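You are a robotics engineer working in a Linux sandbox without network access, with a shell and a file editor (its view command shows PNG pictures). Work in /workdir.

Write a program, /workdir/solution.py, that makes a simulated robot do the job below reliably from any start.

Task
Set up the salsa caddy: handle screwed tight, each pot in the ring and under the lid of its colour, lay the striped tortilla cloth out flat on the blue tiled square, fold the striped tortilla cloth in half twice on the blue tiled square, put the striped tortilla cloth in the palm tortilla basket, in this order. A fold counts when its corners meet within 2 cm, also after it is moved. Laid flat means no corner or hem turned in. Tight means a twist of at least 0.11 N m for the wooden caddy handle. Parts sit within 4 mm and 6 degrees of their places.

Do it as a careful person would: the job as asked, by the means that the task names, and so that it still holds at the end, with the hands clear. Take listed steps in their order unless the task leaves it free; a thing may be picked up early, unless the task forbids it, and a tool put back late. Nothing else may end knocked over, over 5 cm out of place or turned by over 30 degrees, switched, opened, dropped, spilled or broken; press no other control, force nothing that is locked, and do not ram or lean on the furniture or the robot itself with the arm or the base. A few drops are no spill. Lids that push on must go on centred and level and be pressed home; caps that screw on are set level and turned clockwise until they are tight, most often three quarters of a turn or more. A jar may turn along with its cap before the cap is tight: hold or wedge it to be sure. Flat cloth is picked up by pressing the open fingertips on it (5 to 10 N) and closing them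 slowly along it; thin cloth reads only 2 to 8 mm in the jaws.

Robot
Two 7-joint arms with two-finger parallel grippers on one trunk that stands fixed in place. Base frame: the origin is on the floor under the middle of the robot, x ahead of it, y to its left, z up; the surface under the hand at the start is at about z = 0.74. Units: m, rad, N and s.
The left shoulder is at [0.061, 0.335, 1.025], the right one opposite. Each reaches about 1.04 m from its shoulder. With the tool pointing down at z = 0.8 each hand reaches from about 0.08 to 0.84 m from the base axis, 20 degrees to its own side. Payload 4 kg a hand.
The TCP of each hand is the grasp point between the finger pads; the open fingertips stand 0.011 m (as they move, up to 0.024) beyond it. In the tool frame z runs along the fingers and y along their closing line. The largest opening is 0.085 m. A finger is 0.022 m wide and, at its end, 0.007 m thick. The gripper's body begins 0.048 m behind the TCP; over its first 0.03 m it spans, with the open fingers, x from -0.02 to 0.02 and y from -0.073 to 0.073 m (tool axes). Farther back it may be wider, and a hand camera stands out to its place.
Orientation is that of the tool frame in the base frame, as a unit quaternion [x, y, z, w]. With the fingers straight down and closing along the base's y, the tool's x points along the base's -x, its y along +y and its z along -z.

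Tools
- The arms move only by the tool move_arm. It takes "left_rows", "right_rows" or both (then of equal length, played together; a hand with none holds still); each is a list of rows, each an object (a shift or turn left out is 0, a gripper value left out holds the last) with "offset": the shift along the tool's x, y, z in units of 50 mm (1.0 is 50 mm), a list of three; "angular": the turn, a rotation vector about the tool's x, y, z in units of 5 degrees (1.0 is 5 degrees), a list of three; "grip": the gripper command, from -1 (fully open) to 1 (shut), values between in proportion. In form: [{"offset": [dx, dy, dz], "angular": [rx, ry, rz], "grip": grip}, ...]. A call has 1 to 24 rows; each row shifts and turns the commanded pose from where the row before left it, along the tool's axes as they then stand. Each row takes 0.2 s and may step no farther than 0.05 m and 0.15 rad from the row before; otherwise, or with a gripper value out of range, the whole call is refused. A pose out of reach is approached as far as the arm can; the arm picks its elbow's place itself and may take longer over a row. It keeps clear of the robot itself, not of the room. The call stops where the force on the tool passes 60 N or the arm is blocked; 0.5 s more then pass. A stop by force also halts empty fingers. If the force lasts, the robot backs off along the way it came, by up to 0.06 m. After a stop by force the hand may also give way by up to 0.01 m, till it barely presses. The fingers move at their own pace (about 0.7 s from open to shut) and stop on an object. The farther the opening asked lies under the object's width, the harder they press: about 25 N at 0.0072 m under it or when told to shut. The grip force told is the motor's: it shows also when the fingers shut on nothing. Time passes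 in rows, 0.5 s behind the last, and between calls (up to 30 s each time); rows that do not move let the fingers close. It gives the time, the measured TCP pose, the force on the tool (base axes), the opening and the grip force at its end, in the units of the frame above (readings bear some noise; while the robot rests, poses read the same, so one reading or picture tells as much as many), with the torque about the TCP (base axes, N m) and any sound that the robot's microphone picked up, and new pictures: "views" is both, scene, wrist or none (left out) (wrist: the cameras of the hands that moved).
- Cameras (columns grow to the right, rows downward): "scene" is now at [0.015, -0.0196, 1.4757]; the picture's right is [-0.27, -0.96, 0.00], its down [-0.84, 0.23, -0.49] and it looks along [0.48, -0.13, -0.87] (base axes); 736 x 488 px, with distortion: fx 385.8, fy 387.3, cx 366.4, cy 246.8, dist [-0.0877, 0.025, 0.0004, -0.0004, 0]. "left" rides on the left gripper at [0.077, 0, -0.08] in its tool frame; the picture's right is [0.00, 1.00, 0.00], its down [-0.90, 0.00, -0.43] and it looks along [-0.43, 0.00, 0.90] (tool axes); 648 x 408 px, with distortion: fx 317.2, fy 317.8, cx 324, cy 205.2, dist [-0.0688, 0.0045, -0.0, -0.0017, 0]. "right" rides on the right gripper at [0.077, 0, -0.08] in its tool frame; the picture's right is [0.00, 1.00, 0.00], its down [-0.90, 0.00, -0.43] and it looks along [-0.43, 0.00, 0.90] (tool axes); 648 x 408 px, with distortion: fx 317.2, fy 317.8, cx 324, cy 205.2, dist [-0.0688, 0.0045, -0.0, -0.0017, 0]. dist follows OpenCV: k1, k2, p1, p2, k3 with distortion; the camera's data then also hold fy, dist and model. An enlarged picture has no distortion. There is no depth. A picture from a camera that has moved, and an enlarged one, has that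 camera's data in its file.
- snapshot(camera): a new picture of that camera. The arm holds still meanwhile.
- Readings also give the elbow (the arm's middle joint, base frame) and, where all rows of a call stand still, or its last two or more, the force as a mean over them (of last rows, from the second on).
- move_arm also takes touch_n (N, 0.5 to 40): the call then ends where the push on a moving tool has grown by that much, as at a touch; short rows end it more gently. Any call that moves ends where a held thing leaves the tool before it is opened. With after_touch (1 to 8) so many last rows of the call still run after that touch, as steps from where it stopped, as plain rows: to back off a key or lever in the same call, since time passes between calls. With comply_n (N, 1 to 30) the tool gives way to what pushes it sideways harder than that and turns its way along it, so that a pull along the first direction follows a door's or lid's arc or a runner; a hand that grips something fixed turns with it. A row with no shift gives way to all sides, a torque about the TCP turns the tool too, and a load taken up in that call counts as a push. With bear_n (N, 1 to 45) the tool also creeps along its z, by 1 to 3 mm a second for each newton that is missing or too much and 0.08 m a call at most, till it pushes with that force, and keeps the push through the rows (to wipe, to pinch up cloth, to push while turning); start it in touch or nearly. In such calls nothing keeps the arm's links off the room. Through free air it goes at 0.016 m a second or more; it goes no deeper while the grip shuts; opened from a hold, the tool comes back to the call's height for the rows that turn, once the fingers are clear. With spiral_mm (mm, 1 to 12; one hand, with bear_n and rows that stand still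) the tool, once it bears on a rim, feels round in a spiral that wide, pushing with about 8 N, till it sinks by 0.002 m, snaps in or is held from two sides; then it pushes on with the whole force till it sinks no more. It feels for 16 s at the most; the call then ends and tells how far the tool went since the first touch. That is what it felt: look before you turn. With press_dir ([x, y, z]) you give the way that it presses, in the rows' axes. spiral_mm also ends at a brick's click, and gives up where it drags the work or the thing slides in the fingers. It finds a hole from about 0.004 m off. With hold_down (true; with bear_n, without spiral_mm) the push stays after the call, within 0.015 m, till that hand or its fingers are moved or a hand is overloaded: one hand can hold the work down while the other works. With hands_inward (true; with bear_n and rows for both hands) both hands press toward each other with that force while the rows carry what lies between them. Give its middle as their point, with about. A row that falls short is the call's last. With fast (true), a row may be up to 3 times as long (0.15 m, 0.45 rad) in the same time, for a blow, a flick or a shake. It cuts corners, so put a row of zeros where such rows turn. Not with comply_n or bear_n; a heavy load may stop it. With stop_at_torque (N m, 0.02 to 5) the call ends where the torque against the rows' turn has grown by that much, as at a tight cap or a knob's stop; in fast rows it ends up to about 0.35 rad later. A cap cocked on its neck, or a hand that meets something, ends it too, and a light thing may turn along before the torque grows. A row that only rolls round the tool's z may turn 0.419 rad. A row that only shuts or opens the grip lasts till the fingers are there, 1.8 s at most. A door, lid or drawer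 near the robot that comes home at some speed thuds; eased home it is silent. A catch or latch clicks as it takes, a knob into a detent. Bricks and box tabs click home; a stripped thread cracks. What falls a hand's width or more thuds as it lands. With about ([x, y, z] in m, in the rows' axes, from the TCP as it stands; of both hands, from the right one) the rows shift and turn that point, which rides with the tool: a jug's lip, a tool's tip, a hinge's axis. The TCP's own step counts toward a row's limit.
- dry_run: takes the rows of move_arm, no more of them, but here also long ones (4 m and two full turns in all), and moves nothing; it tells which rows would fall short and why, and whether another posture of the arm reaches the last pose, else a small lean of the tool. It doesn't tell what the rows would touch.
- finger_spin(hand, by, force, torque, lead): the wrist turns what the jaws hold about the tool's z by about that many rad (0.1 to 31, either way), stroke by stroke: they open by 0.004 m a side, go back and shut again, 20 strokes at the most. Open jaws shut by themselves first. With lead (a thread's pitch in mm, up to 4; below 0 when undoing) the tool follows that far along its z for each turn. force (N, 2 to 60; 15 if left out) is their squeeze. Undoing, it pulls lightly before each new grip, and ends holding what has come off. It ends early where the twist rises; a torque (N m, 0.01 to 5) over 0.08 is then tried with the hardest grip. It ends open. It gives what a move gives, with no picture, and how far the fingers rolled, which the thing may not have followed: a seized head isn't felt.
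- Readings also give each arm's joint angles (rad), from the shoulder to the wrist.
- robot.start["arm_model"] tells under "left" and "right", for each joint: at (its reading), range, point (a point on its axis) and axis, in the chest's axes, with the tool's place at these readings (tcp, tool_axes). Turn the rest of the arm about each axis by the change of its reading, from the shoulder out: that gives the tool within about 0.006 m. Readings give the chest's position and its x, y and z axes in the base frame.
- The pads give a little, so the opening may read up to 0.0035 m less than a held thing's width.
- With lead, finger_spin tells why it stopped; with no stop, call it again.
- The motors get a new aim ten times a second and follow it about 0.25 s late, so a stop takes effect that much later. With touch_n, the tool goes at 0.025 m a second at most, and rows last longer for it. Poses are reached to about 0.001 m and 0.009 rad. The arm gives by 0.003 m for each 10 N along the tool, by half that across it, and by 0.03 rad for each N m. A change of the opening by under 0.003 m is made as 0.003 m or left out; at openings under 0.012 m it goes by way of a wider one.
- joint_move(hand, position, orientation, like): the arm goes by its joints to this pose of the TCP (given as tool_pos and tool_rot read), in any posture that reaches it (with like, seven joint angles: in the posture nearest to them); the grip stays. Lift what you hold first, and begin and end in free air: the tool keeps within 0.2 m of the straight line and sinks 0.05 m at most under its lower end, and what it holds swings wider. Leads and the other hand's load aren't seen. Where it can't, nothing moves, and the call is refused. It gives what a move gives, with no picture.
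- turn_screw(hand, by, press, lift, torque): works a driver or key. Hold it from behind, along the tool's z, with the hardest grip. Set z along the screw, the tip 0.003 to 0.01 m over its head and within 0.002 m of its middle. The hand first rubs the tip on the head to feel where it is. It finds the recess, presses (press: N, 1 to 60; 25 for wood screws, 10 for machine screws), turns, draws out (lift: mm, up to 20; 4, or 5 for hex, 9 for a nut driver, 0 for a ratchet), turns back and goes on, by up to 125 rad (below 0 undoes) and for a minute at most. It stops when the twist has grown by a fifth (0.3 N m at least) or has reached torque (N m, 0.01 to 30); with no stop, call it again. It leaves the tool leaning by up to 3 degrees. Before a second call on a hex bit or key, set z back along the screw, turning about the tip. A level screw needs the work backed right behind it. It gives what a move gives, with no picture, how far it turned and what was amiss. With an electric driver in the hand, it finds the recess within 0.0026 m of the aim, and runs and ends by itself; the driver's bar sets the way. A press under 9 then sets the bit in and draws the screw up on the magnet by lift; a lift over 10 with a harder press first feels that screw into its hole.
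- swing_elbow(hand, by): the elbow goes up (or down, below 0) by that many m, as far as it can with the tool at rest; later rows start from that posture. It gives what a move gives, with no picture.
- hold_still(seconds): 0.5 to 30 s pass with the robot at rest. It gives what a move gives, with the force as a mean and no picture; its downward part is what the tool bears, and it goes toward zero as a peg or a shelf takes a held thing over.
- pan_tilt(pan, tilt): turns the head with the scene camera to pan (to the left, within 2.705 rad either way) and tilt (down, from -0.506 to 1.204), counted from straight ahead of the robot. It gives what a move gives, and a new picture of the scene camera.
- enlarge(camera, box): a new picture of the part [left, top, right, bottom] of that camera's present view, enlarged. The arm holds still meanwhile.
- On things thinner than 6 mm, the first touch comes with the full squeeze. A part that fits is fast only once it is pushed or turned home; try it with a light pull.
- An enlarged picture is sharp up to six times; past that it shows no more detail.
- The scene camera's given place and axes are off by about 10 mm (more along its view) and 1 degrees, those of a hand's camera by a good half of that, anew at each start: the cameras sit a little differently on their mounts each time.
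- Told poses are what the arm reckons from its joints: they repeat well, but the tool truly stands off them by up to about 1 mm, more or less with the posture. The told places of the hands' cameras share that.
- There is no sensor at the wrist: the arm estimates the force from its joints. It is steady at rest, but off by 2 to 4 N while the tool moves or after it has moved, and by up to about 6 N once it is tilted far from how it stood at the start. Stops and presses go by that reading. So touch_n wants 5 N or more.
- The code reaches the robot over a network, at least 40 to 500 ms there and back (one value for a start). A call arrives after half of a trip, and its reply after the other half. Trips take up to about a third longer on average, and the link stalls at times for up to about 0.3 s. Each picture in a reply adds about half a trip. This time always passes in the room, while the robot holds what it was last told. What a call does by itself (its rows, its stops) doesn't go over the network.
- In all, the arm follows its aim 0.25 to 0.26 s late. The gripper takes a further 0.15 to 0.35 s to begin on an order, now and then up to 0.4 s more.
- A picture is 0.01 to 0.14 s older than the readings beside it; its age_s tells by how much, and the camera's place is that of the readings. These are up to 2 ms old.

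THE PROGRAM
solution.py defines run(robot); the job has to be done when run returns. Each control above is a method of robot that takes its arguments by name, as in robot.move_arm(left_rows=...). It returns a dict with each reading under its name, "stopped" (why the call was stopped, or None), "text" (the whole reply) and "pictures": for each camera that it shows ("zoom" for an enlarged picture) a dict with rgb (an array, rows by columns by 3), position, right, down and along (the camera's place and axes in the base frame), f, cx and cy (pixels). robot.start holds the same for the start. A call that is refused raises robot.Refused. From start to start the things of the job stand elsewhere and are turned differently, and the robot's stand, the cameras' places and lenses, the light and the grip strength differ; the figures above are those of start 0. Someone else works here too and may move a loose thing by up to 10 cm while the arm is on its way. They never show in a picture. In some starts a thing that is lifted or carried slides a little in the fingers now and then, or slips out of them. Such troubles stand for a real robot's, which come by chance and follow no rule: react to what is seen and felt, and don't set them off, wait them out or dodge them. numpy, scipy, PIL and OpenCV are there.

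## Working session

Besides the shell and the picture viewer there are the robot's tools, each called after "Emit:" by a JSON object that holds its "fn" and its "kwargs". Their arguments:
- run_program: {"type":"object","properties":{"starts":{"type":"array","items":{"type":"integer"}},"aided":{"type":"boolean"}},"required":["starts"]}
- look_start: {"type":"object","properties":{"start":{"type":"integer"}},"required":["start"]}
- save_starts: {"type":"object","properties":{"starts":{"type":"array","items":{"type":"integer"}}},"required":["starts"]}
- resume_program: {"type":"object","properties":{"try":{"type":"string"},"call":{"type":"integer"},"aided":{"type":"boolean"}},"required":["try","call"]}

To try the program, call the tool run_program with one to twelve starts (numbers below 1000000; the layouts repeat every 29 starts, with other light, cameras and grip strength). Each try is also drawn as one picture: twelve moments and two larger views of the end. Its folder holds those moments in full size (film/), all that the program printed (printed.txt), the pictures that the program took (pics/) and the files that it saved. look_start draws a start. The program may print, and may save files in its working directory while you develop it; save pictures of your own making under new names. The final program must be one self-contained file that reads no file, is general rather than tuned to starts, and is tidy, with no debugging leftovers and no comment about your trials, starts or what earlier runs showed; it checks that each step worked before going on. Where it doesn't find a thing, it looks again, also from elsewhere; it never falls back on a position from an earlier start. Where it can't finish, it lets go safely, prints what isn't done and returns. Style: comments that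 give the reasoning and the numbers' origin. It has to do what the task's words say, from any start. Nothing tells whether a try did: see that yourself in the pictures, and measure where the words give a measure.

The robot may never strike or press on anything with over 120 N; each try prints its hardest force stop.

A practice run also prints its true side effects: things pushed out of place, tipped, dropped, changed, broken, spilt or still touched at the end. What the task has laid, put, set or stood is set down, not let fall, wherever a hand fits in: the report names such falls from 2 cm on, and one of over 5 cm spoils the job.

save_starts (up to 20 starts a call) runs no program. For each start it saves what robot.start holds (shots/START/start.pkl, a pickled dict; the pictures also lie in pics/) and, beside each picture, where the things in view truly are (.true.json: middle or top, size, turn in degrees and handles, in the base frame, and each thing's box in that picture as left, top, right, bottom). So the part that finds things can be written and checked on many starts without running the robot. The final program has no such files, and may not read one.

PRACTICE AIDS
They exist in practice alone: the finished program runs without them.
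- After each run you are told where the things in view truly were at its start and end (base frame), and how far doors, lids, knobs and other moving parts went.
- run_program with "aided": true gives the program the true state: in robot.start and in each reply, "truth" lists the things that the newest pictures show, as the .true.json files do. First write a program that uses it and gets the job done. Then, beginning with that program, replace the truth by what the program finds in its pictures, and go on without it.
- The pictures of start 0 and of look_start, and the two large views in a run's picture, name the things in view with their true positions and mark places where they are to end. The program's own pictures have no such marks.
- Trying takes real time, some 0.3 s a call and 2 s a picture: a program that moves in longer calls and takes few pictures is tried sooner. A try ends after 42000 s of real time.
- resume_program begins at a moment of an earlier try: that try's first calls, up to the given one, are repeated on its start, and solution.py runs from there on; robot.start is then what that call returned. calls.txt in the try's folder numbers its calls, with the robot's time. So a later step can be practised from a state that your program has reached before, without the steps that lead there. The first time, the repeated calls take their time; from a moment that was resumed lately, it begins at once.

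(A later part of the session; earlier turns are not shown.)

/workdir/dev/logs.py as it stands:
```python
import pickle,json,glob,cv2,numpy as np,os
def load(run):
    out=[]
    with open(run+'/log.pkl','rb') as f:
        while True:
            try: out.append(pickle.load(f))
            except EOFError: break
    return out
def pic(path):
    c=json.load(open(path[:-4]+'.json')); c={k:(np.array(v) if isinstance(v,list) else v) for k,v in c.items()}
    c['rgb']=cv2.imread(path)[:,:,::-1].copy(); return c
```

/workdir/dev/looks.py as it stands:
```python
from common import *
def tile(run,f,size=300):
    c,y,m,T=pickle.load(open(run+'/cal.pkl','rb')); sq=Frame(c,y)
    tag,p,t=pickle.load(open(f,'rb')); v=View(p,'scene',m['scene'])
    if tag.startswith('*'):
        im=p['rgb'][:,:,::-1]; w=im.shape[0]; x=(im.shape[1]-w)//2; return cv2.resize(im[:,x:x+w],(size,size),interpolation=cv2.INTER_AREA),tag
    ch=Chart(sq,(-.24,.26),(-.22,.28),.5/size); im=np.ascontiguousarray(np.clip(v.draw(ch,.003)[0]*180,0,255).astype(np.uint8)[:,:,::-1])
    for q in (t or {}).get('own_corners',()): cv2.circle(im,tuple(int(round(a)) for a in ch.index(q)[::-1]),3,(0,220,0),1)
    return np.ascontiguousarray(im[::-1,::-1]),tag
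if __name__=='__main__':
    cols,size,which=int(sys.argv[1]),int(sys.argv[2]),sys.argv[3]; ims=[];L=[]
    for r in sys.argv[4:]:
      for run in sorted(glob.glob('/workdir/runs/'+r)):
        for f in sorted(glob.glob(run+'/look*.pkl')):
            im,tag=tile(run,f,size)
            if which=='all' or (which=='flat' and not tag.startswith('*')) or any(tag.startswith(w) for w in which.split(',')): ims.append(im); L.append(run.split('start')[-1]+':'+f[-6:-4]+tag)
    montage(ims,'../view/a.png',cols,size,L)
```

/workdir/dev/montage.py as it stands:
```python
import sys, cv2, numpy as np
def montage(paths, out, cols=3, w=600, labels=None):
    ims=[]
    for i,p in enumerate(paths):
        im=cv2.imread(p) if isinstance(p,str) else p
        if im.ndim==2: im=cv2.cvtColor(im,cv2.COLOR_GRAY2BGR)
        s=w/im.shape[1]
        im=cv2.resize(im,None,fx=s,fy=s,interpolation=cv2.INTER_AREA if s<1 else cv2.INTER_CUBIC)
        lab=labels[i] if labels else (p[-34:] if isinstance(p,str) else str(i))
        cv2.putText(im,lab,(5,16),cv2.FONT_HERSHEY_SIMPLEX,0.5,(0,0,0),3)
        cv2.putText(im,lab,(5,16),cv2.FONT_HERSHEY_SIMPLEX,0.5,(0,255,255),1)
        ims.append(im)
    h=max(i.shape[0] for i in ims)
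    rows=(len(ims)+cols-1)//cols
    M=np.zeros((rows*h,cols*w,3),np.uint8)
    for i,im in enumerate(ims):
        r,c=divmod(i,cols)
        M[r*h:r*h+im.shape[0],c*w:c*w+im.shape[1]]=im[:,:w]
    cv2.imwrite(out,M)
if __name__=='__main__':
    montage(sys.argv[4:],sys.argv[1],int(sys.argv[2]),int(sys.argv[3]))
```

```bash
cd /workdir/dev && cat src/60_cloth.py
```

```text
# ---------------------------------------------------------------- the cloth's steps

# Ways of laying hanging cloth down, as (x from where its middle is to lie, height of the fingertips).
# They begin at a shallow slope, so that the lower hem is dragged into trailing, and go on at
# 45 degrees, at which the cloth neither slides nor piles up.
LAY_WHOLE = [(-0.18, 0.258), (-0.09, 0.218), (0.058, 0.055), (0.088, 0.025), (0.076, 0.004)]
LAY_HALF = [(-0.17, 0.175), (-0.16, 0.14), (-0.03, 0.1), (0.05, 0.017), (0.06, 0.008)]
# Into the basket the packet is drawn over the near rim, which keeps all four layers trailing.
LAY_IN_BASKET = [(-0.115, 0.2), (-0.115, 0.145), (-0.025, 0.095), (0.057, 0.022), (0.066, 0.013)]
SHAPES = [(CLOTH, CLOTH), (CLOTH, CLOTH / 2), (CLOTH / 2, CLOTH / 2)]       # after 0, 1 and 2 folds


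class ClothJob:
    """Spreads the cloth on the square, folds it twice and puts it in the basket."""

    def __init__(self, rig, square, caddy_centre):
        self.rig, self.square = rig, square
        self.stand_back()
        self.beside = [Block(Frame(caddy_centre), 2 * radius, radius, height)       # base with pots, knobs, handle
                       for radius, height in ((BASE_RADIUS, 0.065), (0.073, 0.085), (0.015, 0.143))]
        self.beside += find_board(rig.zoom(square.world((-0.08, -0.3)), 0.22), square)
        # The cloth has 0.027 m to spare on each side of the square; use them to leave the fingers room.
        hem = square.world(np.linspace((-CLOTH / 2, -CLOTH / 2), (CLOTH / 2, -CLOTH / 2), 30))
        crowding = 0.045 - min(block.outside(hem).min() for block in self.beside)
        self.spot = Frame(square.world((0, np.clip(crowding, 0, 0.014))), square.yaw)
        note("board", [(square.local(b.frame.centre), b.straight) for b in self.beside[3:]], crowding)
        self.basket = None
        self.lead = np.zeros(2)     # the side at which the hem that was held last has come to lie

    @property
    def blocks(self):
        """What the hands must keep off: also all that stands 0.055 m or more behind the square."""
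        return self.beside + [self.basket, Block(Frame(self.square.world((0.53, 0)), self.square.yaw), 0.6, 0, 0.27)]

    # ---- looking

    def stand_back(self):
        """Take both hands out of the head's view of the square."""
        rig = self.rig
        if min(rig.pos(hand)[2] for hand in HANDS) < TABLE + 0.19:
            rig.move(Leg({hand: within_reach(hand, *rig.raised(hand, 0.2)) for hand in HANDS}))
        rig.move(Leg({hand: reaching(hand, above((0.46, 0.6 * self.square.centre[1] + 0.38 * SIDE[hand]), 0.31), np.pi)
                      for hand in HANDS}))
        for hand in HANDS:
            rig.unwind(hand)

    def views_of(self, xy):
        """Views of a place left of the square: the head's, then the left hand's from two sides."""
        yield self.rig.zoom(xy, 0.3)
        for shift in (0.0, 0.08):
            yield self.rig.look_from("left", xy + (shift, -shift), 0.45)

    def look_at_basket(self):
        near = self.square.world((-0.06, 0.32))
        for view in self.views_of(near):
            self.basket = find_basket(view, near)
            if self.basket:
                return
        raise Trouble("the basket was not seen")

    def look(self):
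        """The cloth on and about the square, or None if it is not there."""
        self.stand_back()
        view = self.rig.zoom(self.square.world((0.02, 0.02)), 0.29)
        keep_look(view)
        try:
            return Sheet(view, Chart(self.square, (-0.21, 0.25), (-0.25, 0.3), 0.0015), self.beside)
        except Trouble:
            return None

    def lies_with(self, sheet, folds):
        """Whether the cloth lies on the square in the shape that so many true folds give it. Layers
        that miss each other by the 2 cm allowed make a side 1 cm longer."""
        return (sheet is not None and np.abs(sheet.sides - 2 * SHAPES[folds]).max() < (0.01 if folds else 0.016)
                and sheet.blunt.max() < 0.01 + 0.002 * folds and sheet.open > 0.96 / 2 ** folds
                and np.abs(self.square.local(sheet.edge)).max() < SQUARE / 2)

    def lies_in_basket(self):
        self.stand_back()
        view = self.rig.look_from("left", self.basket.frame.centre, 0.33)
        keep_look(view)
        try:
            sheet = Sheet(view, Chart(self.basket.frame, (-0.14, 0.14), (-0.14, 0.14), 0.0015), (), 0.01, fabric_on_weave)
        except Trouble:
            return False
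        note_sheet(self, sheet)
        return np.abs(sheet.sides - CLOTH / 2).max() < 0.02 and self.basket.outside(sheet.edge).max() < 0.005

    # ---- spreading

    def trail(self, xy, yaw, opening=PINCH):
        """Hang the cloth up by one place and drag it down across the square, which draws a corner out behind."""
        rig, hand = self.rig, "left"
        rig.move(Leg({hand: tips_at(hand, xy, 0.17, yaw)}, opening=opening), Leg({hand: tips_at(hand, xy, 0.014, yaw)}, 0.12))
        if not pinch(rig, {hand: tips_at(hand, xy, 0, yaw)}):
            raise Trouble("the pinch got no cloth")
        rig.go(hand, tips_at(hand, xy + 0.1 * (self.spot.centre - xy), 0.32, yaw), 0.18)
        self.drag_down(hand)

    def drag_down(self, hand):
        start, end = self.spot.world([(-0.15, -0.07), (0.12, 0.1)])
        yaw = np.pi - 0.6 * SIDE[hand]
        self.rig.move(Leg({hand: tips_at(hand, self.spot.world((0.03, 0.08)), 0.41, yaw)}, 0.18),
                      Leg({hand: tips_at(hand, start, 0.39, yaw)}, 0.12))
        check_hold(self.rig, [hand])
        self.rig.move(*(Leg({hand: tips_at(hand, start + share * (end - start), 0.39 - 0.38 * share, yaw)}, 0.15)
                        for share in (0.25, 0.5, 0.75, 1)))
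        self.rig.move(Leg({hand: None}, opening=PINCH, rows=4), Leg({hand: tips_at(hand, end, 0.2, yaw)}, 0.15))

    def trail_by_any(self, grips, opening=PINCH):
        """Trail the cloth by the first of these (place, yaw) at which the left hand has room."""
        for xy, yaw in grips:
            for turn in sorted((yaw, yaw + np.pi), key=lambda angle: abs(wrist_turn("left", xy, angle))):
                if room("left", tips_at("left", xy, 0, turn), self.blocks) > 0.012 and abs(wrist_turn("left", xy, turn)) < 2.7:
                    return self.trail(xy, turn, opening)
        raise Trouble("there is no room for a hand at the cloth")

    def fetch(self):
        """Bring the cloth to the square from wherever it lies."""
        chart = Chart(self.square, (-0.22, 0.45), (-0.3, 0.6), 0.002)
        for view in self.views_of(self.square.world((0.12, 0.33))):
            stripes = find_stripes(view, chart, 0.03)
            if stripes is not None:
                break
        else:
            raise Trouble("the cloth was not seen")
        # Seen from straight above, the heap's unknown height no longer shifts it.
        closer = find_stripes(self.rig.look_from("left", stripes.mean(axis=0), 0.33), chart, 0.03)
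        stripes = stripes if closer is None else closer
        middle = stripes.mean(axis=0) + 0.015 * unit(self.square.centre - stripes.mean(axis=0))
        self.trail_by_any(((xy, np.pi) for xy in [middle] + sorted(stripes[::10], key=lambda xy: dist(xy, middle))), 0.05)

    def plan_spread(self, places, inward):
        """The pair that takes the cloth by two places, and the direction (+1: away from the robot)
        in which it is then laid: the held hem goes first, so that its tuck opens outward."""
        plans = []
        for left, right in (places, places[::-1]):
            start = station(left, right)
            way = -np.sign(toward(start[2]) @ inward)
            if abs(start[2]) < 1.9:
                route = stations(self.spot, start[3], [(-0.19 * way, 0.3), (0.12 * way, 0.004)])
                plans.append((Pair(self.rig, self.blocks, [start] + route), way))
        return max(plans, key=lambda plan: plan[0].margin + 0.002 * plan[1])

    def spread(self, pair, way):
        """Hang the cloth up by two places, draw it taut between them and lay it down on the square."""
        rig, span = self.rig, pair.place[3]
        pair.come_down()
        if not pair.pinch(pair.place):
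            pair.slide(pair.place, opening=(0.004, PINCH), rows=6)
            pair.leave()
            raise Trouble("a pinch got no cloth")
        hang = np.hypot(CLOTH, CLOTH - span)        # down to the farthest corner
        pair.lift(0.16, stations(self.spot, span, [(-0.04 * way, hang + 0.02)])[0])
        if span < CLOTH - 0.055:
            taut = pair.glide([altered(pair.place, CLOTH - 0.04)], 0.025, touch_n=5)
            span = dist(*(rig.pos(hand) + fingertips(0) * rig.rot(hand)[:, 2] for hand in HANDS)) - 0.01 * taut
            note("stretched", taut, span, [rig.opening(hand) for hand in HANDS])
            check_hold(rig, HANDS)
            pair.glide([altered(pair.place, span)])
        pair.glide(stations(self.spot, span, [(way * x, z) for x, z in [(-0.19, hang - 0.008)] + LAY_WHOLE]))
        check_hold(rig, HANDS)
        # The last step back has brushed the hem outward. Opening on the table, and moving on and
        # apart meanwhile, draws the pinched ridge out flat.
        pair.slide(stations(self.spot, span + 0.008, [(0.12 * way, 0.004)])[0], 8, opening=(0.004, PINCH), rows=8)
        pair.leave()

    def plan_stretch(self, sheet, side):
        """The pair that presses on the outermost 8 mm at both ends of a hem, and the station at
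        which it has that hem taut, and drawn out toward its place on the square."""
        first, second = sheet.corners[side], sheet.corners[(side + 1) % 4]
        hem = Frame(first, heading(second - first))
        local = hem.local(sheet.edge)
        reach = local[np.abs(local[:, 1]) < 0.016, 0]
        low, high = reach.min(), reach.max()
        places = hem.world([(low - 0.003, 0.012), (high + 0.003, 0.012)])
        shares = 0.003 + np.maximum([low, dist(first, second) - high], 0)       # the blunter end goes farther
        apart = np.clip(CLOTH + 0.006 - (high - low), 0.012, 0.045) * shares / shares.sum() * [-1, 1]
        short = CLOTH / 2 - 0.012 - (places - self.spot.centre) @ toward(self.spot.yaw + (side + 1) * np.pi / 2)
        goals = places + np.outer(apart, hem.axes[0]) - np.outer(np.maximum(short, 0.002), hem.axes[1])
        routes = [[station(*places[::order]), station(*goals[::order])] for order in (1, -1)]
        return max(((Pair(self.rig, self.blocks, route), route[1]) for route in routes if abs(route[0][2]) < 1.9),
                   key=lambda plan: plan[0].margin)

    def stretch(self, sheet, done):
        """Stretch the shortest hem that is not yet `done`. That pulls out pleats, and the kinks that
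        pinches leave near corners, which no hanging undoes. Returns whether there was one to stretch."""
        lack = CLOTH - np.linalg.norm(sheet.ends - np.roll(sheet.ends, -1, axis=0), axis=1)
        beyond = [np.max((self.spot.centre - sheet.ends) @ toward(self.spot.yaw + (side + 1) * np.pi / 2)) - CLOTH / 2
                  for side in range(4)]
        need = np.maximum(lack, np.subtract(beyond, 0.006))
        for side in np.argsort(-need):
            if need[side] > 0.014 and side not in done:        # a smooth hem measures up to 0.012 short
                done.add(side)
                pair, end = self.plan_stretch(sheet, side)
                note("act", "S%d:%d%s" % (side, need[side] * 1000, "" if pair.margin > 0.002 else "x"))
                if pair.margin > 0.002:
                    pair.come_down(0.005)
                    pair.slide(end, 9)
                    pair.leave()
                    return True
        return False

    def uncurl(self, sheet, done):
        """A pinch can leave a corner locked in a curl, which no hanging undoes either. If it curls
        upward, its tip stands free at the corner's mirror image in the crease: one hand takes it
        there and draws it out, while the other holds the cloth. Returns whether there was one to try."""
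        rig = self.rig
        for number in np.argsort(-sheet.blunt):
            corner, depth = sheet.corners[number], sheet.blunt[number]
            if not 0.01 < depth < 0.045 or ("corner", number) in done:
                continue
            done.add(("corner", number))
            inward = unit(sheet.ends[number] - corner)
            hold = corner + 0.21 * unit(inward + unit(sheet.centre - corner))
            way = (2 * depth - 0.004, np.clip(depth / 4, 0.004, 0.007)), (depth, 0.6 * depth), (-0.01, 0.006)
            routes = [[station(*[corner + along * inward, hold][::order], height) for along, height in way] for order in (1, -1)]
            pair, route, (puller, holder) = max(
                ((Pair(rig, self.blocks, route), route, hands) for route, hands in zip(routes, (HANDS, HANDS[::-1]))
                 if abs(route[0][2]) < 1.9), key=lambda plan: plan[0].margin)
            note("act", "U%d:%d%s" % (number, depth * 1000, "" if pair.margin > 0.002 else "x"))
            if pair.margin > 0.002:
                pair.come_down()
                rig.move(Leg({puller: None}, opening=(PINCH, 0), rows=8), Leg({puller: None}, rows=2))
                note("act", "%.1f" % (rig.opening(puller) * 1000))
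                if rig.opening(puller) > HELD and pinch(rig, {holder: pair.stand(route[0])[1][holder]}):
                    done -= set(range(4))
                    with contextlib.suppress(Slipped):      # taut cloth leaves the jaws at about 4 N
                        pair.glide(route[1:], 0.08)
                pair.let_go(PINCH)
                return True
        return False

    def open_further(self, sheet, chance):
        """Spread the cloth by its best handhold, or trail it if it has none. The hem that was held
        last may lie turned in, which can't be told by its looks; its marks are lowered. `chance`
        blurs the marks, so that a choice which leads nowhere is not made for ever."""
        luck = np.random.default_rng(len(sheet.edge))
        holds = [(mark + 0.2 * min(self.lead @ inward, 0) + chance * luck.normal(), places, inward)
                 for mark, places, inward in sheet.handholds()]
        least, self.lead = 0.42 + 2 * chance * luck.random(), np.zeros(2)
        for mark, places, inward in sorted(holds, key=lambda hold: -hold[0])[:5]:
            if mark > least and dist(*places) > 0.075:
                pair, way = self.plan_spread(places, inward)
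                note("hold", mark, self.square.local(places).tolist(), way, pair.margin)
                if pair.margin > 0.004:
                    self.lead = way * self.spot.axes[0]
                    return self.spread(pair, way)
        tips = sorted(sheet.tips, key=lambda tip: -tip.true - 4 * dist(tip.point, sheet.centre) + 2 * chance * luck.normal())
        note("trail")
        return self.trail_by_any([(tip.point + 0.055 * tip.inward, heading(tip.inward) + np.pi / 2) for tip in tips]
                                 + [(sheet.centre, np.pi)])

    def flatten(self):
        best, idle, done = 0, 0, set()
        for _ in range(ROUNDS):
            sheet = self.look()
            self.look_at_basket()
            note_sheet(self, sheet)
            try:
                if sheet is None or np.abs(self.square.local(sheet.centre)).max() > SQUARE / 2:
                    self.fetch()
                elif sheet.open > 0.85 and (sheet.blunt.max() < 0.025 and self.stretch(sheet, done) or self.uncurl(sheet, done)):
                    continue
                elif self.lies_with(sheet, 0):
                    return sheet
                else:
                    best, idle = (sheet.open, 0) if sheet.open > best + 0.03 or idle > 4 else (best, idle + 1)
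                    done.clear()
                    self.open_further(sheet, 0.03 + idle * (0.1 if sheet.open < 0.75 else 0.03))
            except Trouble as trouble:
                print(f"flatten: {trouble}")
                self.recover()
        raise Trouble("the cloth did not come to lie flat")

    def recover(self):
        """After a slip or a stop: lay down what a hand still holds, and free both hands."""
        rig = self.rig
        holding = [hand for hand in HANDS if HELD < rig.opening(hand) < 0.011 and rig.pos(hand)[2] > TABLE + 0.07][:1]
        free = [hand for hand in HANDS if hand not in holding]
        rig.move(Leg(dict.fromkeys(free), opening=PINCH, rows=4))
        rig.move(Leg({hand: within_reach(hand, *rig.raised(hand, 0.3 if holding else 0.2)) for hand in HANDS}))
        apart = np.append(rig.pos("left")[:2] - rig.pos("right")[:2], 0)
        shift = unit(apart) * max(0.0, 0.28 - np.linalg.norm(apart)) / len(free)
        rig.move(Leg({hand: within_reach(hand, *rig.shifted(hand, SIDE[hand] * shift)) for hand in free}))
        for hand in free:
            rig.home(hand)
        for hand in holding:
            self.drag_down(hand)

    # ---- folding

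    def carry_doubled(self, start, frame, path, shift=(0, 0)):
        """Pinch the cloth at a station, let it hang from there, and lay it down about the frame's middle."""
        route = stations(frame, start[3], path)
        pair = Pair(self.rig, self.blocks, [start, route[0], altered(route[-1], height=0.05)])
        pair.come_down()
        caught = pair.pinch(start + [*shift, 0, 0, 0, 0], 8)
        peek(self.rig)
        if caught:
            pair.lift(route[0][4], route[0])
            peek(self.rig)
            pair.glide(route[1:], 0.1)
            check_hold(self.rig, HANDS)
            pair.let_go(0.022)
        else:
            pair.slide(pair.place, opening=(0.004, PINCH), rows=6)
            pair.leave()

    def fold_first(self, sheet):
        """A pinch holds the cloth doubled, so a hem that is carried over comes down turned in.
        Instead the cloth is pinched on the line of the fold: its halves then hang side by side,
        and are laid down together."""
        far, near = sheet.corners[[0, 3]].mean(axis=0), sheet.corners[[1, 2]].mean(axis=0)
        inset = 0.02 * unit(near - far)
        self.carry_doubled(station(far + inset, near - inset), Frame(self.spot.centre, self.spot.yaw - np.pi / 2), LAY_HALF)

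    def fold_second(self, sheet):
        """The left side is the open one, where both layers must be well in the pinch."""
        left, right = sheet.corners[[0, 1]].mean(axis=0), sheet.corners[[2, 3]].mean(axis=0)
        across = unit(right - left)
        self.carry_doubled(station(left + 0.026 * across, right - 0.016 * across), self.spot, LAY_HALF)

    def put_away(self, sheet):
        """Take the packet by its last fold. The inner fingers stay in place while the outer ones
        push the fold up against them, so that the layers don't slide on each other."""
        self.look_at_basket()
        left, _, _, right = sheet.corners
        across = unit(left - right)
        start = station(left - 0.022 * across, right + 0.018 * across)
        start[:2] -= 0.003 * toward(start[2])
        self.carry_doubled(start, self.basket.frame, LAY_IN_BASKET, -0.017 * toward(start[2]))

    def do(self):
        """The three steps. A missed pinch leaves the cloth as it was, and is tried again."""
        try:
            sheet = self.flatten()
            for folds, step in enumerate((self.fold_first, self.fold_second, self.put_away)):
                if not self.lies_with(sheet, folds):
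                    raise Trouble(f"the corners do not meet after fold {folds}")
                for _ in range(3):
                    step(sheet)
                    sheet = self.look()
                    note_sheet(self, sheet)
                    if not self.lies_with(sheet, folds):
                        break
            if not self.lies_in_basket():
                raise Trouble("the cloth is not seen folded in the basket")
        except Trouble:
            self.recover()
            raise
```

```bash
cd /workdir/dev && cat src/90_main.py src/20_motion.py; cat dbg.py full.py build.py
```

```text
# ---------------------------------------------------------------- the job

def find_workplace(rig):
    """Find the tiled square with the head, then use its stars to calibrate all three cameras."""
    for hand in HANDS:
        rig.home(hand)
    for aim in ((0.5, 0.0), (0.5, 0.25), (0.5, -0.25), (0.8, 0.0)):
        square = find_square(rig.turn_head(np.array(aim)))
        if square:
            break
    else:
        raise Trouble("the blue tiled square was not seen")
    rig.turn_head(square.world((0, 0.05)))
    views = [rig.zoom(square.centre, 0.25)]
    for hand in HANDS:
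        views += [rig.look_from(hand, square.world((x, y * SIDE[hand])), height, np.pi + turn * SIDE[hand])
                  for x, y, height, turn in ((0, 0.03, 0.4, 1.57), (0, 0.15, 0.36, 0), (0.04, 0, 0.3, 0),
                                             (0, -0.15, 0.36, 0), (0, 0, 0.4, -1.57))]
        rig.home(hand)
    square, rig.mounts = calibrate(views, square)
    return square


def persist(step, *arguments, tries=4):
    """Run a step, which looks anew each time, until it works."""
    for left in range(tries - 1, -1, -1):
        try:
            return step(*arguments)
        except Trouble as trouble:
            print(f"{step.__name__}: {trouble}")
            if not left:
                raise


def run(robot):
    rig = Rig(robot)
    undone = ["handle", *(f"{colour} {kind}" for kind in ("pot", "lid") for colour in COLOURS), "cloth"]
    try:
        square = persist(find_workplace, rig)
        caddy = Caddy(rig, square)
        persist(caddy.mount_handle)
        undone.remove("handle")
        for colour, kind in itertools.product(persist(caddy.order), ("pot", "lid")):
            persist(caddy.place, kind, colour)
            undone.remove(f"{colour} {kind}")
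        rig.home(caddy.hand)
        persist(ClothJob(rig, square, caddy.layout.stud).do)
        undone.remove("cloth")
    except Trouble:
        print("Not done:", ", ".join(undone))
    for hand in HANDS:
        rig.go(hand, opening=OPEN)
        rig.home(hand)
# ---------------------------------------------------------------- arms

OPEN = 0.085                # largest opening of a gripper
ROW_TIME = 0.2
CAMERA_AT = np.array([0.077, 0.0, -0.08])       # a hand's camera, in its tool frame
SHOULDER = {hand: np.array([0.06, 0.33 * SIDE[hand], 1.025]) for hand in HANDS}
WRIST_BACK = 0.31           # from the TCP back to the wrist's bend (arm_model)
WRIST_RANGE = (0.26, 0.725)     # from the shoulder: the elbow's ends give 0.243 and 0.735


def pointing_down(yaw, lean=(0, 0, 0)):
    """Tool orientation with the fingers down and closing across the direction `yaw`. The camera
    stands on the side opposite to `yaw` and looks that way. `lean` is a further rotation vector."""
    return turned(lean) @ turned(yaw * UP) @ np.diag([-1.0, 1.0, -1.0])


def fingertips(opening):
    """How far the fingertips stand beyond the TCP: they swing on 57 mm links, from 0.024 m shut
    to 0.011 m open."""
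    return 0.024 - 0.057 + np.sqrt(0.057 ** 2 - ((opening - 0.012) / 2) ** 2)


def yaw_and_lean(rot):
    lean = swing(-UP, rot[:, 2])
    return heading(-(turned(-lean) @ rot)[:, 0]), lean


def wrist_turn(hand, pos, yaw):
    """About how far from the middle of its range (+-3.05) the last joint stands at this yaw."""
    return wrap(yaw - np.pi - heading(np.asarray(pos)[:2] - SHOULDER[hand][:2]))


def within_reach(hand, place, rot, carried=(0, 0, 0), level_jaws=False):
    """The pose that has the tool's point `carried` at `place`, leaning from `rot` only as far as
    the arm's reach demands. With level_jaws it leans about the closing line, so that both
    fingertips stay at one height."""
    axis = rot[:, 1] if level_jaws else unit(np.cross(place - SHOULDER[hand], UP))
    angles = np.arange(-90, 91) * 0.01
    rots = turned(angles[:, None] * axis) @ rot
    reach = np.linalg.norm(place - rots @ np.add(carried, (0, 0, WRIST_BACK)) - SHOULDER[hand], axis=1)
    best = rots[np.argmin(1000 * np.abs(reach - np.clip(reach, *WRIST_RANGE)) + np.abs(angles))]
    return place - best @ carried, best


def reaching(hand, pos, yaw, lean=(0, 0, 0)):
    return within_reach(hand, pos, pointing_down(yaw, lean))


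def looking(hand, eye, yaw=np.pi, lean=(0, 0, 0)):
    """The pose that puts the hand's camera at `eye`. Tipped by 0.25 rad, the part of its picture
    that the fingers leave free is centred on what lies straight below; `lean` turns it from there."""
    return within_reach(hand, eye, pointing_down(yaw, lean) @ turned([0, 0.25, 0]), CAMERA_AT)


class Leg:
    """One straight stretch of a move. poses: {hand: (position, orientation) or None to stay};
    opening: of those hands' jaws, set at once, or (from, to) to go there evenly."""

    def __init__(self, poses, speed=0.22, opening=None, rows=1):
        self.poses, self.speed, self.opening, self.rows = poses, speed, opening, rows


class Rig:
    """The robot's controls, in terms of poses in the base frame."""

    def __init__(self, robot):
        self.robot, self.state = robot, robot.start
        self.mounts = {camera: np.zeros(6) for camera in ("scene",) + HANDS}
        self.head = robot.start["pictures"].get("scene")

    def call(self, control, **arguments):
        try:
            reply = getattr(self.robot, control)(**arguments)
        except self.robot.Refused as refusal:
            raise Trouble(f"{control} was refused: {refusal}") from None
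        if "left_tool_pos" in reply:
            self.state = reply
        return reply

    def pos(self, hand):
        return np.array(self.state[f"{hand}_tool_pos"])

    def rot(self, hand):
        return Rotation.from_quat(self.state[f"{hand}_tool_rot"]).as_matrix()

    def opening(self, hand):
        return self.state[f"{hand}_opening"]

    def force(self, hand):
        return np.array(self.state.get(f"{hand}_mean force", self.state[f"{hand}_ft_force"]))

    def shifted(self, hand, shift):
        return self.pos(hand) + shift, self.rot(hand)

    def raised(self, hand, height):
        """The present pose, moved up to `height` over the table if it is lower."""
        return self.shifted(hand, UP * max(0.0, TABLE + height - self.pos(hand)[2]))

    def rows(self, legs):
        """The rows of move_arm for these legs. Position, yaw and lean change evenly, and the yaw
        goes the way round that stays within the last joint's range."""
        hands = [hand for hand in HANDS if any(hand in leg.poses for leg in legs)]
        rows, now = {hand: [] for hand in hands}, {}
        for hand in hands:
            pos, (yaw, lean) = self.pos(hand), yaw_and_lean(self.rot(hand))
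            by_joint = np.pi + heading(pos - SHOULDER[hand]) - SIDE[hand] * self.state[f"{hand}_joint angles"][6]
            now[hand] = np.concatenate([pos, [by_joint + wrap(yaw - by_joint)], lean])
        for leg in legs:
            goal, count = dict(now), leg.rows
            for hand, pose in leg.poses.items():
                if pose is None:
                    continue
                yaw, lean = yaw_and_lean(pose[1])
                middle = np.pi + heading(pose[0] - SHOULDER[hand])
                yaw = now[hand][3] + wrap(yaw - now[hand][3])
                if abs(yaw - middle) > np.pi and abs(yaw - now[hand][3]) > 0.3:
                    yaw = middle + wrap(yaw - middle)
                goal[hand] = np.concatenate([pose[0], [yaw], lean])
                change = goal[hand] - now[hand]
                # The wrist keeps to the speed too: a quick lean swings the elbow, and the tool strays.
                way = max(np.linalg.norm(change[:3]), WRIST_BACK * np.linalg.norm(change[4:]))
                count = max(count, way / (leg.speed * ROW_TIME), np.linalg.norm(change[3:]) / 0.13)     # 0.15 rad is allowed
            count = int(np.ceil(count))
            for hand in hands:
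                steps = np.linspace(now[hand], goal[hand], count + 1)
                for number, (a, b) in enumerate(zip(steps, steps[1:]), 1):
                    rot = pointing_down(a[3], a[4:])
                    row = {"offset": (rot.T @ (b[:3] - a[:3]) / 0.05).tolist(),
                           "angular": (rotvec_of(rot.T @ pointing_down(b[3], b[4:])) / np.radians(5)).tolist()}
                    if leg.opening is not None and hand in leg.poses:
                        first, last = np.broadcast_to(leg.opening, 2)
                        width = first + (last - first) * number / count
                        row["grip"] = float(np.clip(1 - 2 * width / OPEN, -1, 1))
                    rows[hand].append(row)
            now = goal
        return rows

    def move(self, *legs, **options):
        """Run the legs. Returns whether a stop that was asked for (touch_n, stop_at_torque)
        ended them; any other stop, or a pose out of reach, raises Trouble."""
        rows = self.rows(legs)
        for first in range(0, len(next(iter(rows.values()))), 24):
            reply = self.call("move_arm", **{f"{hand}_rows": part[first:first + 24] for hand, part in rows.items()},
                              **options)
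            if reply["stopped"] and "asked" in reply["stopped"]:
                return True
            if reply["stopped"]:
                raise (Slipped if "left the tool" in reply["stopped"] else Trouble)(reply["stopped"])
            if "out of reach" in reply["text"]:
                raise FellShort("a pose was out of reach")
        return False

    def go(self, hand, pose=None, speed=0.22, opening=None, rows=1, **options):
        return self.move(Leg({hand: pose}, speed, opening, rows), **options)

    def home(self, hand):
        """High up beside the work, the elbow straight up, the last joint in mid-range."""
        if self.pos(hand)[2] < TABLE + 0.22:
            self.go(hand, reaching(hand, above(self.pos(hand), 0.24), *yaw_and_lean(self.rot(hand))))
        self.call("joint_move", hand=hand, position=[0.46, 0.40 * SIDE[hand], TABLE + 0.31],
                  orientation=Rotation.from_matrix(pointing_down(np.pi)).as_quat().tolist(),
                  like=[-0.17, 0.27, 0.0, 1.55, 0.0, 1.3, 0.17])

    def unwind(self, hand):
        """Work close to the shoulder winds the first joints up toward their ends; undo that."""
        angles = self.state[f"{hand}_joint angles"]
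        if abs(angles[0]) > 1.5 or abs(angles[2]) > 0.7:
            self.home(hand)

    def snap(self, camera):
        return View(self.call("snapshot", camera=camera)["pictures"][camera], camera, self.mounts[camera])

    def look_from(self, hand, xy, height, yaw=np.pi, lean=(0, 0, 0)):
        """The view of a hand's camera from this place, or from as near to it as the arm gets."""
        with contextlib.suppress(FellShort):
            self.go(hand, looking(hand, above(xy, height), yaw, lean), opening=OPEN)
        return self.snap(hand)

    def turn_head(self, xy):
        """Aim the scene camera, which stands 0.74 m over the table, at a point on it."""
        tilt = min(np.arctan2(0.74, np.hypot(*xy[:2])), 1.2)
        self.head = self.call("pan_tilt", pan=heading(xy), tilt=float(tilt))["pictures"]["scene"]
        return View(self.head, "scene", self.mounts["scene"])

    def zoom(self, xy, radius):
        """The scene camera's enlarged view of the table within `radius` of xy."""
        ring = above(xy[:2] + radius * toward(np.arange(8) * np.pi / 4).T, 0.02)
        pixels = View(self.head, "scene", self.mounts["scene"]).project(ring)
        size = np.array(self.head["rgb"].shape[1::-1])
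        low, high = np.clip(pixels.min(axis=0), 0, size - 60), np.clip(pixels.max(axis=0), 60, size)
        box = [int(value) for value in (*low, *high)]
        return View(self.call("enlarge", camera="scene", box=box)["pictures"]["zoom"], "scene", self.mounts["scene"])


# ---- debug wrapper (development only)
import time as _time, pickle as _pickle, builtins as _b, traceback as _tb
np.set_printoptions(precision=4,suppress=True,linewidth=200)
TRUTH={}
def log(*a):
    with open('out.txt','a') as f: _b.print(*a,file=f)
_call=Rig.call
_n=[0]; _t0=_time.time()
def _note(r,name,args):
    for x in r.get('truth') or []: TRUTH[x['name']]=x
    with open('log.pkl','ab') as f:
        _pickle.dump((_n[0],name,{k:v for k,v in r.items() if k!='pictures'}),f)
def _dcall(self,control,**k):
    t=_time.time()
    try: r=_call(self,control,**k)
    except Trouble as e:
        log('   REFUSED',control,e); raise
    _n[0]+=1
    _note(r,control,k)
    if 'left_tool_pos' in r and control not in('snapshot','enlarge'):
        hs=[h for h in HANDS if h+'_rows' in k or k.get('hand')==h]
        extra=[l for l in r['text'].split('\n') if not l.startswith(('left_','right_','chest','head','clock','truth','stopped','left joints allow','right joints allow'))]
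        opts={a:b for a,b in k.items() if not a.endswith('_rows') and a not in('position','orientation','like')}
        log(f"  #{_n[0]} {control} t={r['clock']} real={_time.time()-_t0:.0f}",opts or '',*[f"{h[0]}[{len(k.get(h+'_rows',()))}] p={r[h+'_tool_pos']} F={r[h+'_ft_force']} Mz={r[h+'_moment'][2]} o={r[h+'_opening']} g={r[h+'_finger_force']} q7={r[h+'_joint angles'][6]} e={r[h+'_elbow']}" for h in hs],r['stopped'] or '',extra or '')
    else: log(f"  #{_n[0]} {control}",k.get('camera',''))
    return r
Rig.call=_dcall
_init=Rig.__init__
def _dinit(self,robot):
    _init(self,robot); _note(robot.start,'start',{})
Rig.__init__=_dinit
def keep(name,obj): _pickle.dump(obj,open(name+'.pkl','wb'))
NAME={'red pot':'red salsa pot','green pot':'green salsa pot','white pot':'white cream pot','red lid':'red pot lid','green lid':'green pot lid','white lid':'white pot lid','brown handle':'wooden caddy handle'}
HALF={'pot':.021,'lid':.015,'handle':.062}
def perr(p):
    t=TRUTH.get(NAME.get(str(p)))
    s=f"{p} s{p.support:.2f} t{np.degrees(p.tilt):.0f}"
    return s+(f"/{t['tilt']} e{((p.at(HALF[p.kind])-t['centre'])*1e3).round(1)}" if t else f" {p.foot}")
def note(tag,*a):
    log('NOTE',tag,*[perr(x) if isinstance(x,Part) and tag!='seat' else (round(float(x),4) if isinstance(x,(float,np.floating)) else x) for x in a])
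def print(*a): log('PRINT',*a)
_lay=Layout.__init__
def _dlay(self,*a):
    _lay(self,*a); t=TRUTH.get('stone caddy base')
    log('NOTE layout stud',((self.stud-t['centre'])[:2]*1e3).round(1) if t else self.stud,' | '.join(perr(t) if t.kind!='ring' else '%.2f'%t.support for t in self.tops.values()),'H %.2f'%self.handle.support,'loose',*['%s%s%.2f'%(p.colour[0],p.kind[0],p.support) for p in self.loose.values()])
Layout.__init__=_dlay
ROUNDS=13; _k=[0]; PEEK=False
def own(): return np.array(TRUTH['striped tortilla cloth']['own_corners'])
def keep_look(view):
    _k[0]+=1; keep('look%02d'%_k[0],('' if view.camera=='scene' else '*',view.picture,TRUTH.get('striped tortilla cloth')))
def note_sheet(job,s):
    t=TRUTH.get('striped tortilla cloth')
    log('NOTE look',_k[0],'open %.2f sides %s blunt %s'%(s.open,(s.sides*1e3).round(),(s.blunt*1e3).round()) if s else None,*((t['lies_open'],(np.c_[job.square.local(own()),own()[:,2]-TABLE]*1000).round().astype(int).tolist()) if t else ()))
def peek(rig):
    if PEEK: [rig.snap(h) for h in HANDS]
_run=run; _fw=find_workplace
def find_workplace(rig):
    sq=_fw(rig); keep('cal',(sq.centre,sq.yaw,rig.mounts,TRUTH)); return sq
_cj=ClothJob.__init__
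def _dcj(self,*a):
    log('NOTE act CADDY@%d'%self_clock(a[0]))
    for n in ['stone caddy base',*NAME.values()]:
        if n in TRUTH: log('CEND',n,TRUTH[n]['centre'],TRUTH[n]['tilt'],TRUTH[n]['foot_top_z'])
    _cj(self,*a)
def self_clock(rig): return rig.state['clock']
ClothJob.__init__=_dcj
class Enough(Exception): pass
_lk=ClothJob.look; LIMIT=22
def _dlk(self):
    if _k[0]>=LIMIT: raise Enough()
    return _lk(self)
ClothJob.look=_dlk; ROUNDS=30
def run(robot):
    try: _run(robot); log('NOTE DONE')
    except Exception: log(_tb.format_exc())
    if TRUTH: o=own(); log('NOTE act END %.0f'%(1e3*np.linalg.norm(o[:,None]-o,axis=2).max()))
import glob,sys
def source(extra=()):
    return ''.join(open(f).read() for f in sorted(glob.glob('/workdir/dev/src/*.py'))).rstrip('\n')+'\n'+''.join('\n'+open(f).read() for f in extra)
if __name__=='__main__':
    open('/workdir/dev/sol.py','w').write(source())
    open('/workdir/solution.py','w').write(source(sys.argv[1:]))
    compile(open('/workdir/solution.py').read(),'solution.py','exec')
```

```bash
cd /workdir/dev && cat lk.py common.py | head -80; grep "NOTE look" ../runs/066_start98/out.txt | cut -c1-220; python3 lk.py 6 260 066 98:5-22
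```

```text
"""lk.py COLS SIZE RUNPREFIX start:look,look ..."""
from looks import *
import re
def pinches(run):
    out={};k=0;last=''
    for l in open(run+'/out.txt'):
        if l.startswith('NOTE look'): k=int(l.split()[2])
        if l.startswith('  #'): last=l
        if l.startswith('NOTE pinch'): out.setdefault(k,[]).extend((eval(p),float(o)) for p,o in re.findall(r'p=(\[.*?\]).*? o=([-\d.e]+)',last))
    return out
cols,size=int(sys.argv[1]),int(sys.argv[2]); ims=[];L=[]
for a in sys.argv[4:]:
    s,ks=a.split(':'); run=f'/workdir/runs/{sys.argv[3]}_start{s}' if sys.argv[3]!='-' else glob.glob(f'/workdir/runs/{s}*')[0]; P=pinches(run)
    c,y,m,T=pickle.load(open(run+'/cal.pkl','rb')); sq=Frame(c,y)
    if '-' in ks: ks=','.join(map(str,range(int(ks.split('-')[0]),int(ks.split('-')[1])+1)))
    for k in ks.split(','):
        if not os.path.exists(f'{run}/look{int(k):02d}.pkl'): continue
        tag,p,t=pickle.load(open(f'{run}/look{int(k):02d}.pkl','rb'))
        if tag=='*': ims.append(tile(run,f'{run}/look{int(k):02d}.pkl',size)[0]); L.append(f'{s}:{k}'); continue
        v=View(p,'scene',m['scene']); ch=Chart(sq,(-.19,.19),(-.19,.19),.38/size)
        im=np.ascontiguousarray(np.clip(v.draw(ch,.003)[0]*170,0,255).astype(np.uint8)[:size,:size,::-1][::-1,::-1])
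        px=lambda q:tuple(size-1-int(round(a)) for a in ch.index(q)[::-1])
        for i,q in enumerate(t['own_corners'] if t else ()):
            col=(0,160,0) if q[2]<.7425 else (255,0,0); cv2.circle(im,px(q),2,col,1); cv2.putText(im,'ABCD'[i],px(q),0,.45,col,1)
        for q,o in P.get(int(k),()): cv2.drawMarker(im,px(q),(0,0,0),cv2.MARKER_CROSS,10,1)
        ims.append(im); L.append(f"{s}:{k} {t['lies_open'] if t else ''} "+' '.join('%.1f'%(o*1e3) for q,o in P.get(int(k),())))
montage(ims,'../view/a.png',cols,size,L)
import sys,time; sys.path.insert(0,'/workdir/dev')
import build; exec(build.source())
from logs import *
from montage import montage
np.set_printoptions(precision=3,suppress=True,linewidth=200)
def camname(p):
    c=p.split('_')[-1][:-4]; return 'scene' if c=='zoom' else c
def survey(run):
    c,y,m,T=pickle.load(open(run+'/cal.pkl','rb'))
    P=sorted(glob.glob(run+'/pics/*.png'))[3:]
    return Frame(c,y),[View(pic(p),camname(p),m[camname(p)]) for p in P],T
def bgr(a): return np.ascontiguousarray(np.clip(a*180,0,255).astype(np.uint8)[::-1,::-1,::-1])
SURVEYS=sorted(glob.glob('/workdir/runs/006_*'))
def crop(v,p,r,curves=(),size=240,layer=None):
    c=v.project(np.array([p]))[0]; w=r*v.focal[0]/np.linalg.norm(p-v.pos); s=size/2/w
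    M=np.array([[s,0,size/2-s*c[0]],[0,s,size/2-s*c[1]]])
    src=v.picture['rgb'][:,:,::-1] if layer is None else np.dstack([np.clip(layer*300,0,255).astype(np.uint8)]*3)
    im=cv2.warpAffine(np.ascontiguousarray(src),M,(size,size),flags=cv2.INTER_CUBIC)
    for P,col in curves:
        for q in v.project(P)@M[:,:2].T+M[:,2]: cv2.circle(im,tuple(int(round(a)) for a in q),1,col,-1)
    return im
def views_of(run,mounts=None):
    if mounts is None: mounts=pickle.load(open(run+'/cal.pkl','rb'))[2]
    P=sorted(glob.glob(run+'/pics/*.png'),key=lambda p:int(p.split('/')[-1].split('_')[0]))[3:]
    V=[]
    for p in P:
        v=View(pic(p),camname(p),mounts[camname(p)]); v.name=p.split('/')[-1][:-4]; V.append(v)
    return V
NOTES=[]
def note(*a): NOTES.append(a)
def truth0(s):
    T={}
    for f in glob.glob(f'/workdir/shots/{s}/pics/*.true.json'):
        j=json.load(open(f)); j=j if isinstance(j,list) else j.get('things',j)
        for t in j: T[t['name']]=t
    return T
NOTE look 1 None 0.19 [[324, 302, 1], [266, 369, 6], [147, 301, 1], [258, 313, 22]]
NOTE look 2 open 0.26 sides [165. 172. 113. 178.] blunt [30. 23.  9.  4.] 0.28 [[65, -43, 5], [-33, 9, 6], [50, 90, 32], [128, 9, 3]]
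NOTE look 3 open 0.38 sides [168. 196. 181. 238.] blunt [27. 11. 54.  1.] 0.39 [[-60, -113, 1], [-98, -78, 1], [-126, 34, 15], [95, 38, 4]]
NOTE look 4 open 0.39 sides [181. 202. 244. 143.] blunt [ 9. 29.  9. 17.] 0.4 [[-75, -113, 1], [-111, -70, 1], [-141, 48, 20], [97, 36, 4]]
NOTE look 5 open 0.77 sides [209. 273. 284. 278.] blunt [15.  6.  9. 21.] 0.77 [[-150, -72, 1], [-23, 154, 1], [149, 127, 7], [90, -131, 1]]
NOTE look 6 open 0.93 sides [274. 291. 288. 286.] blunt [ 6. 20.  3. 11.] 0.93 [[-149, -146, 1], [-132, 117, 3], [115, 164, 1], [117, -111, 1]]
NOTE look 7 open 0.94 sides [283. 288. 285. 285.] blunt [ 2. 19.  3.  7.] 0.94 [[-150, -147, 1], [-142, 117, 1], [115, 170, 1], [117, -111, 1]]
NOTE look 8 open 0.95 sides [281. 291. 283. 289.] blunt [ 1. 18.  0.  7.] 0.95 [[-157, -140, 1], [-140, 128, 1], [120, 172, 1], [115, -111, 1]]
NOTE look 9 open 0.95 sides [279. 288. 290. 291.] blunt [ 1. 18.  1. 11.] 0.96 [[-164, -151, 1], [-129, 114, 1], [132, 145, 1], [113, -135, 1]]
NOTE look 10 open 0.95 sides [276. 290. 291. 289.] blunt [ 0. 18.  2. 11.] 0.96 [[-164, -151, 1], [-126, 115, 1], [132, 145, 1], [113, -135, 1]]
NOTE look 11 open 0.96 sides [283. 285. 291. 294.] blunt [ 3. 19.  2. 11.] 0.96 [[-144, -156, 1], [-112, 107, 1], [150, 143, 1], [134, -140, 1]]
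NOTE look 12 open 0.95 sides [282. 293. 286. 283.] blunt [ 3. 19.  2.  9.] 0.95 [[-135, -164, 1], [-105, 104, 1], [157, 135, 1], [142, -137, 1]]
NOTE look 13 open 0.97 sides [296. 280. 290. 293.] blunt [ 8.  2. 18.  6.] 0.98 [[142, -144, 1], [-123, -104, 1], [-150, 153, 1], [137, 141, 1]]
NOTE look 14 open 0.98 sides [295. 289. 287. 292.] blunt [ 7.  2. 18.  4.] 0.98 [[144, -144, 1], [-119, -119, 1], [-153, 148, 1], [137, 141, 1]]
NOTE look 15 open 0.97 sides [290. 285. 289. 293.] blunt [ 4.  2. 20.  2.] 0.97 [[148, -147, 1], [-117, -118, 1], [-153, 144, 1], [137, 141, 1]]
NOTE look 16 open 0.97 sides [290. 286. 289. 292.] blunt [ 4.  2. 20.  2.] 0.97 [[148, -147, 1], [-117, -119, 1], [-153, 144, 1], [137, 141, 1]]
NOTE look 17 open 0.98 sides [285. 288. 295. 297.] blunt [ 4. 20.  3.  4.] 0.99 [[-151, -148, 1], [-120, 115, 1], [144, 150, 1], [144, -148, 1]]
NOTE look 18 open 0.95 sides [275. 290. 295. 290.] blunt [ 2. 21.  4.  3.] 0.96 [[-151, -143, 1], [-106, 121, 2], [145, 149, 1], [143, -144, 1]]
NOTE look 19 open 0.96 sides [281. 291. 290. 292.] blunt [ 4. 19.  1.  4.] 0.97 [[-157, -134, 1], [-118, 133, 1], [144, 155, 1], [135, -140, 1]]
NOTE look 20 open 0.96 sides [282. 290. 290. 293.] blunt [ 4. 20.  1.  4.] 0.97 [[-157, -134, 1], [-118, 132, 1], [144, 155, 1], [135, -140, 1]]
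NOTE look 21 open 0.97 sides [287. 284. 293. 296.] blunt [ 5. 20.  2.  4.] 0.99 [[-151, -150, 1], [-123, 111, 1], [144, 148, 1], [143, -150, 1]]
NOTE look 22 open 0.95 sides [275. 288. 294. 291.] blunt [ 2. 21.  4.  4.] 0.95 [[-154, -143, 1], [-107, 120, 2], [145, 147, 1], [140, -146, 1]]
```

View /workdir/view/a.png

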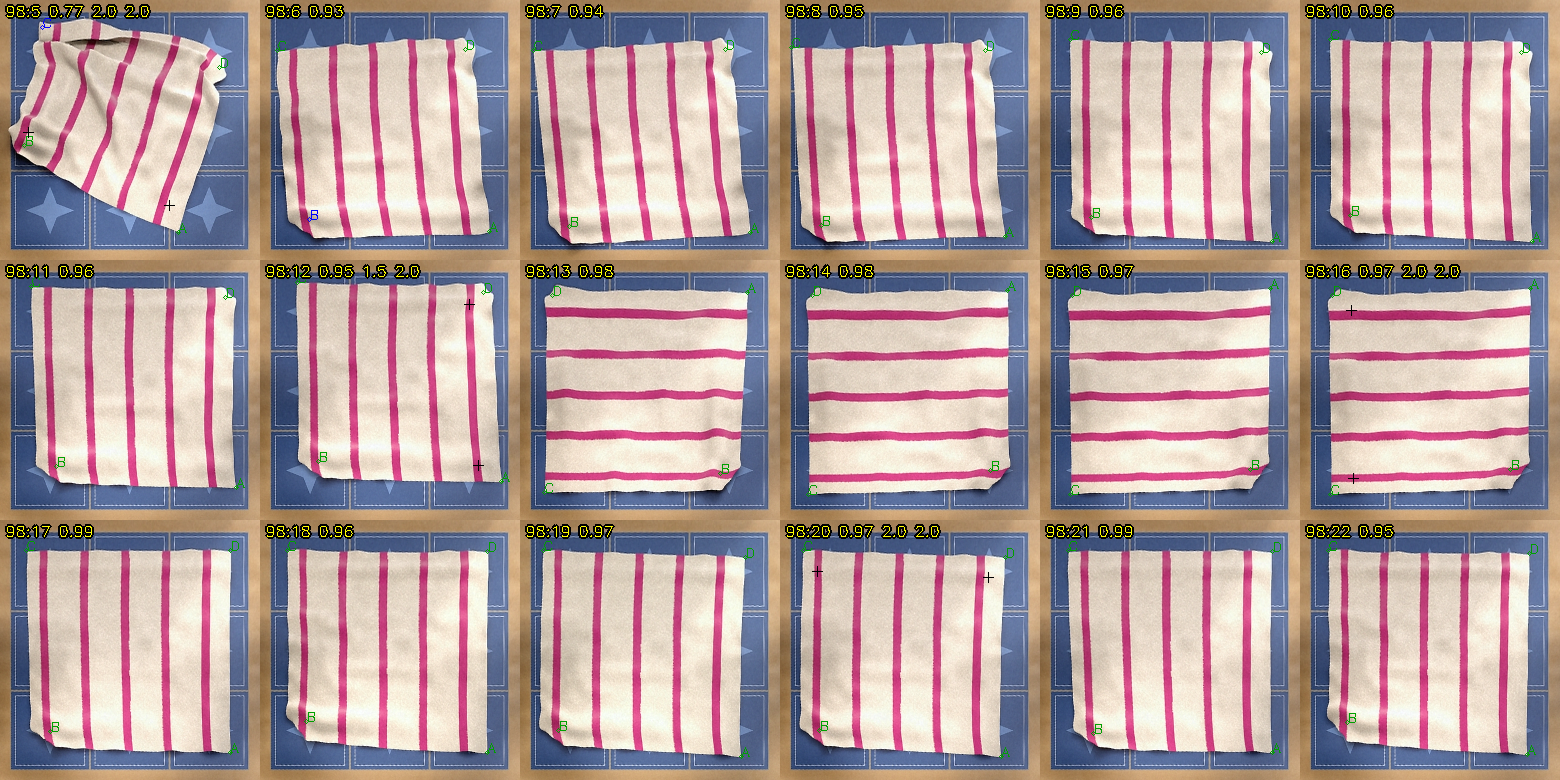

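```bash
cd /workdir/dev && grep "NOTE look" ../runs/066_start91/out.txt | cut -c1-220 | head -10; python3 lk.py 5 310 066 91:2-10 91:18-20 108:2-4
```

```text
NOTE look 1 None 0.23 [[290, 343, 2], [253, 426, 4], [108, 330, 1], [206, 355, 17]]
NOTE look 2 open 0.32 sides [237. 137. 131. 203.] blunt [37.  7.  3.  5.] 0.29 [[43, -40, 10], [-41, 37, 1], [32, 63, 1], [139, 28, 1]]
NOTE look 3 open 0.93 sides [255. 298. 294. 288.] blunt [ 1.  2. 10.  4.] 0.93 [[-162, -146, 1], [-139, 146, 1], [124, 154, 4], [129, -134, 1]]
NOTE look 4 open 0.97 sides [289. 291. 284. 290.] blunt [4. 3. 5. 3.] 0.97 [[-155, -140, 1], [-154, 150, 1], [142, 153, 4], [129, -138, 1]]
NOTE look 5 open 0.98 sides [282. 293. 294. 291.] blunt [1. 3. 4. 3.] 0.98 [[-162, -148, 1], [-152, 145, 1], [138, 147, 4], [133, -147, 1]]
NOTE look 6 open 0.49 sides [305. 138. 297. 148.] blunt [ 3. 18.  1.  6.] 0.51 [[-155, 50, 1], [-142, 69, 1], [153, 69, 3], [141, 58, 1]]
NOTE look 7 open 0.49 sides [305. 139. 297. 148.] blunt [ 3. 18.  1.  6.] 0.51 [[-155, 50, 1], [-142, 69, 1], [153, 69, 3], [141, 58, 1]]
NOTE look 8 open 0.98 sides [292. 287. 288. 292.] blunt [3. 4. 3. 2.] 0.98 [[-147, 145, 1], [145, 142, 1], [141, -157, 2], [-147, -146, 4]]
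NOTE look 9 open 0.50 sides [295. 147. 296. 143.] blunt [4. 5. 4. 2.] 0.5 [[-146, 72, 1], [147, 74, 2], [152, 71, 1], [-141, 67, 1]]
NOTE look 10 open 0.27 sides [160. 147. 156. 148.] blunt [5. 3. 5. 3.] 0.25 [[-71, 78, 5], [-47, 83, 1], [-69, 78, 2], [-71, 75, 2]]
```

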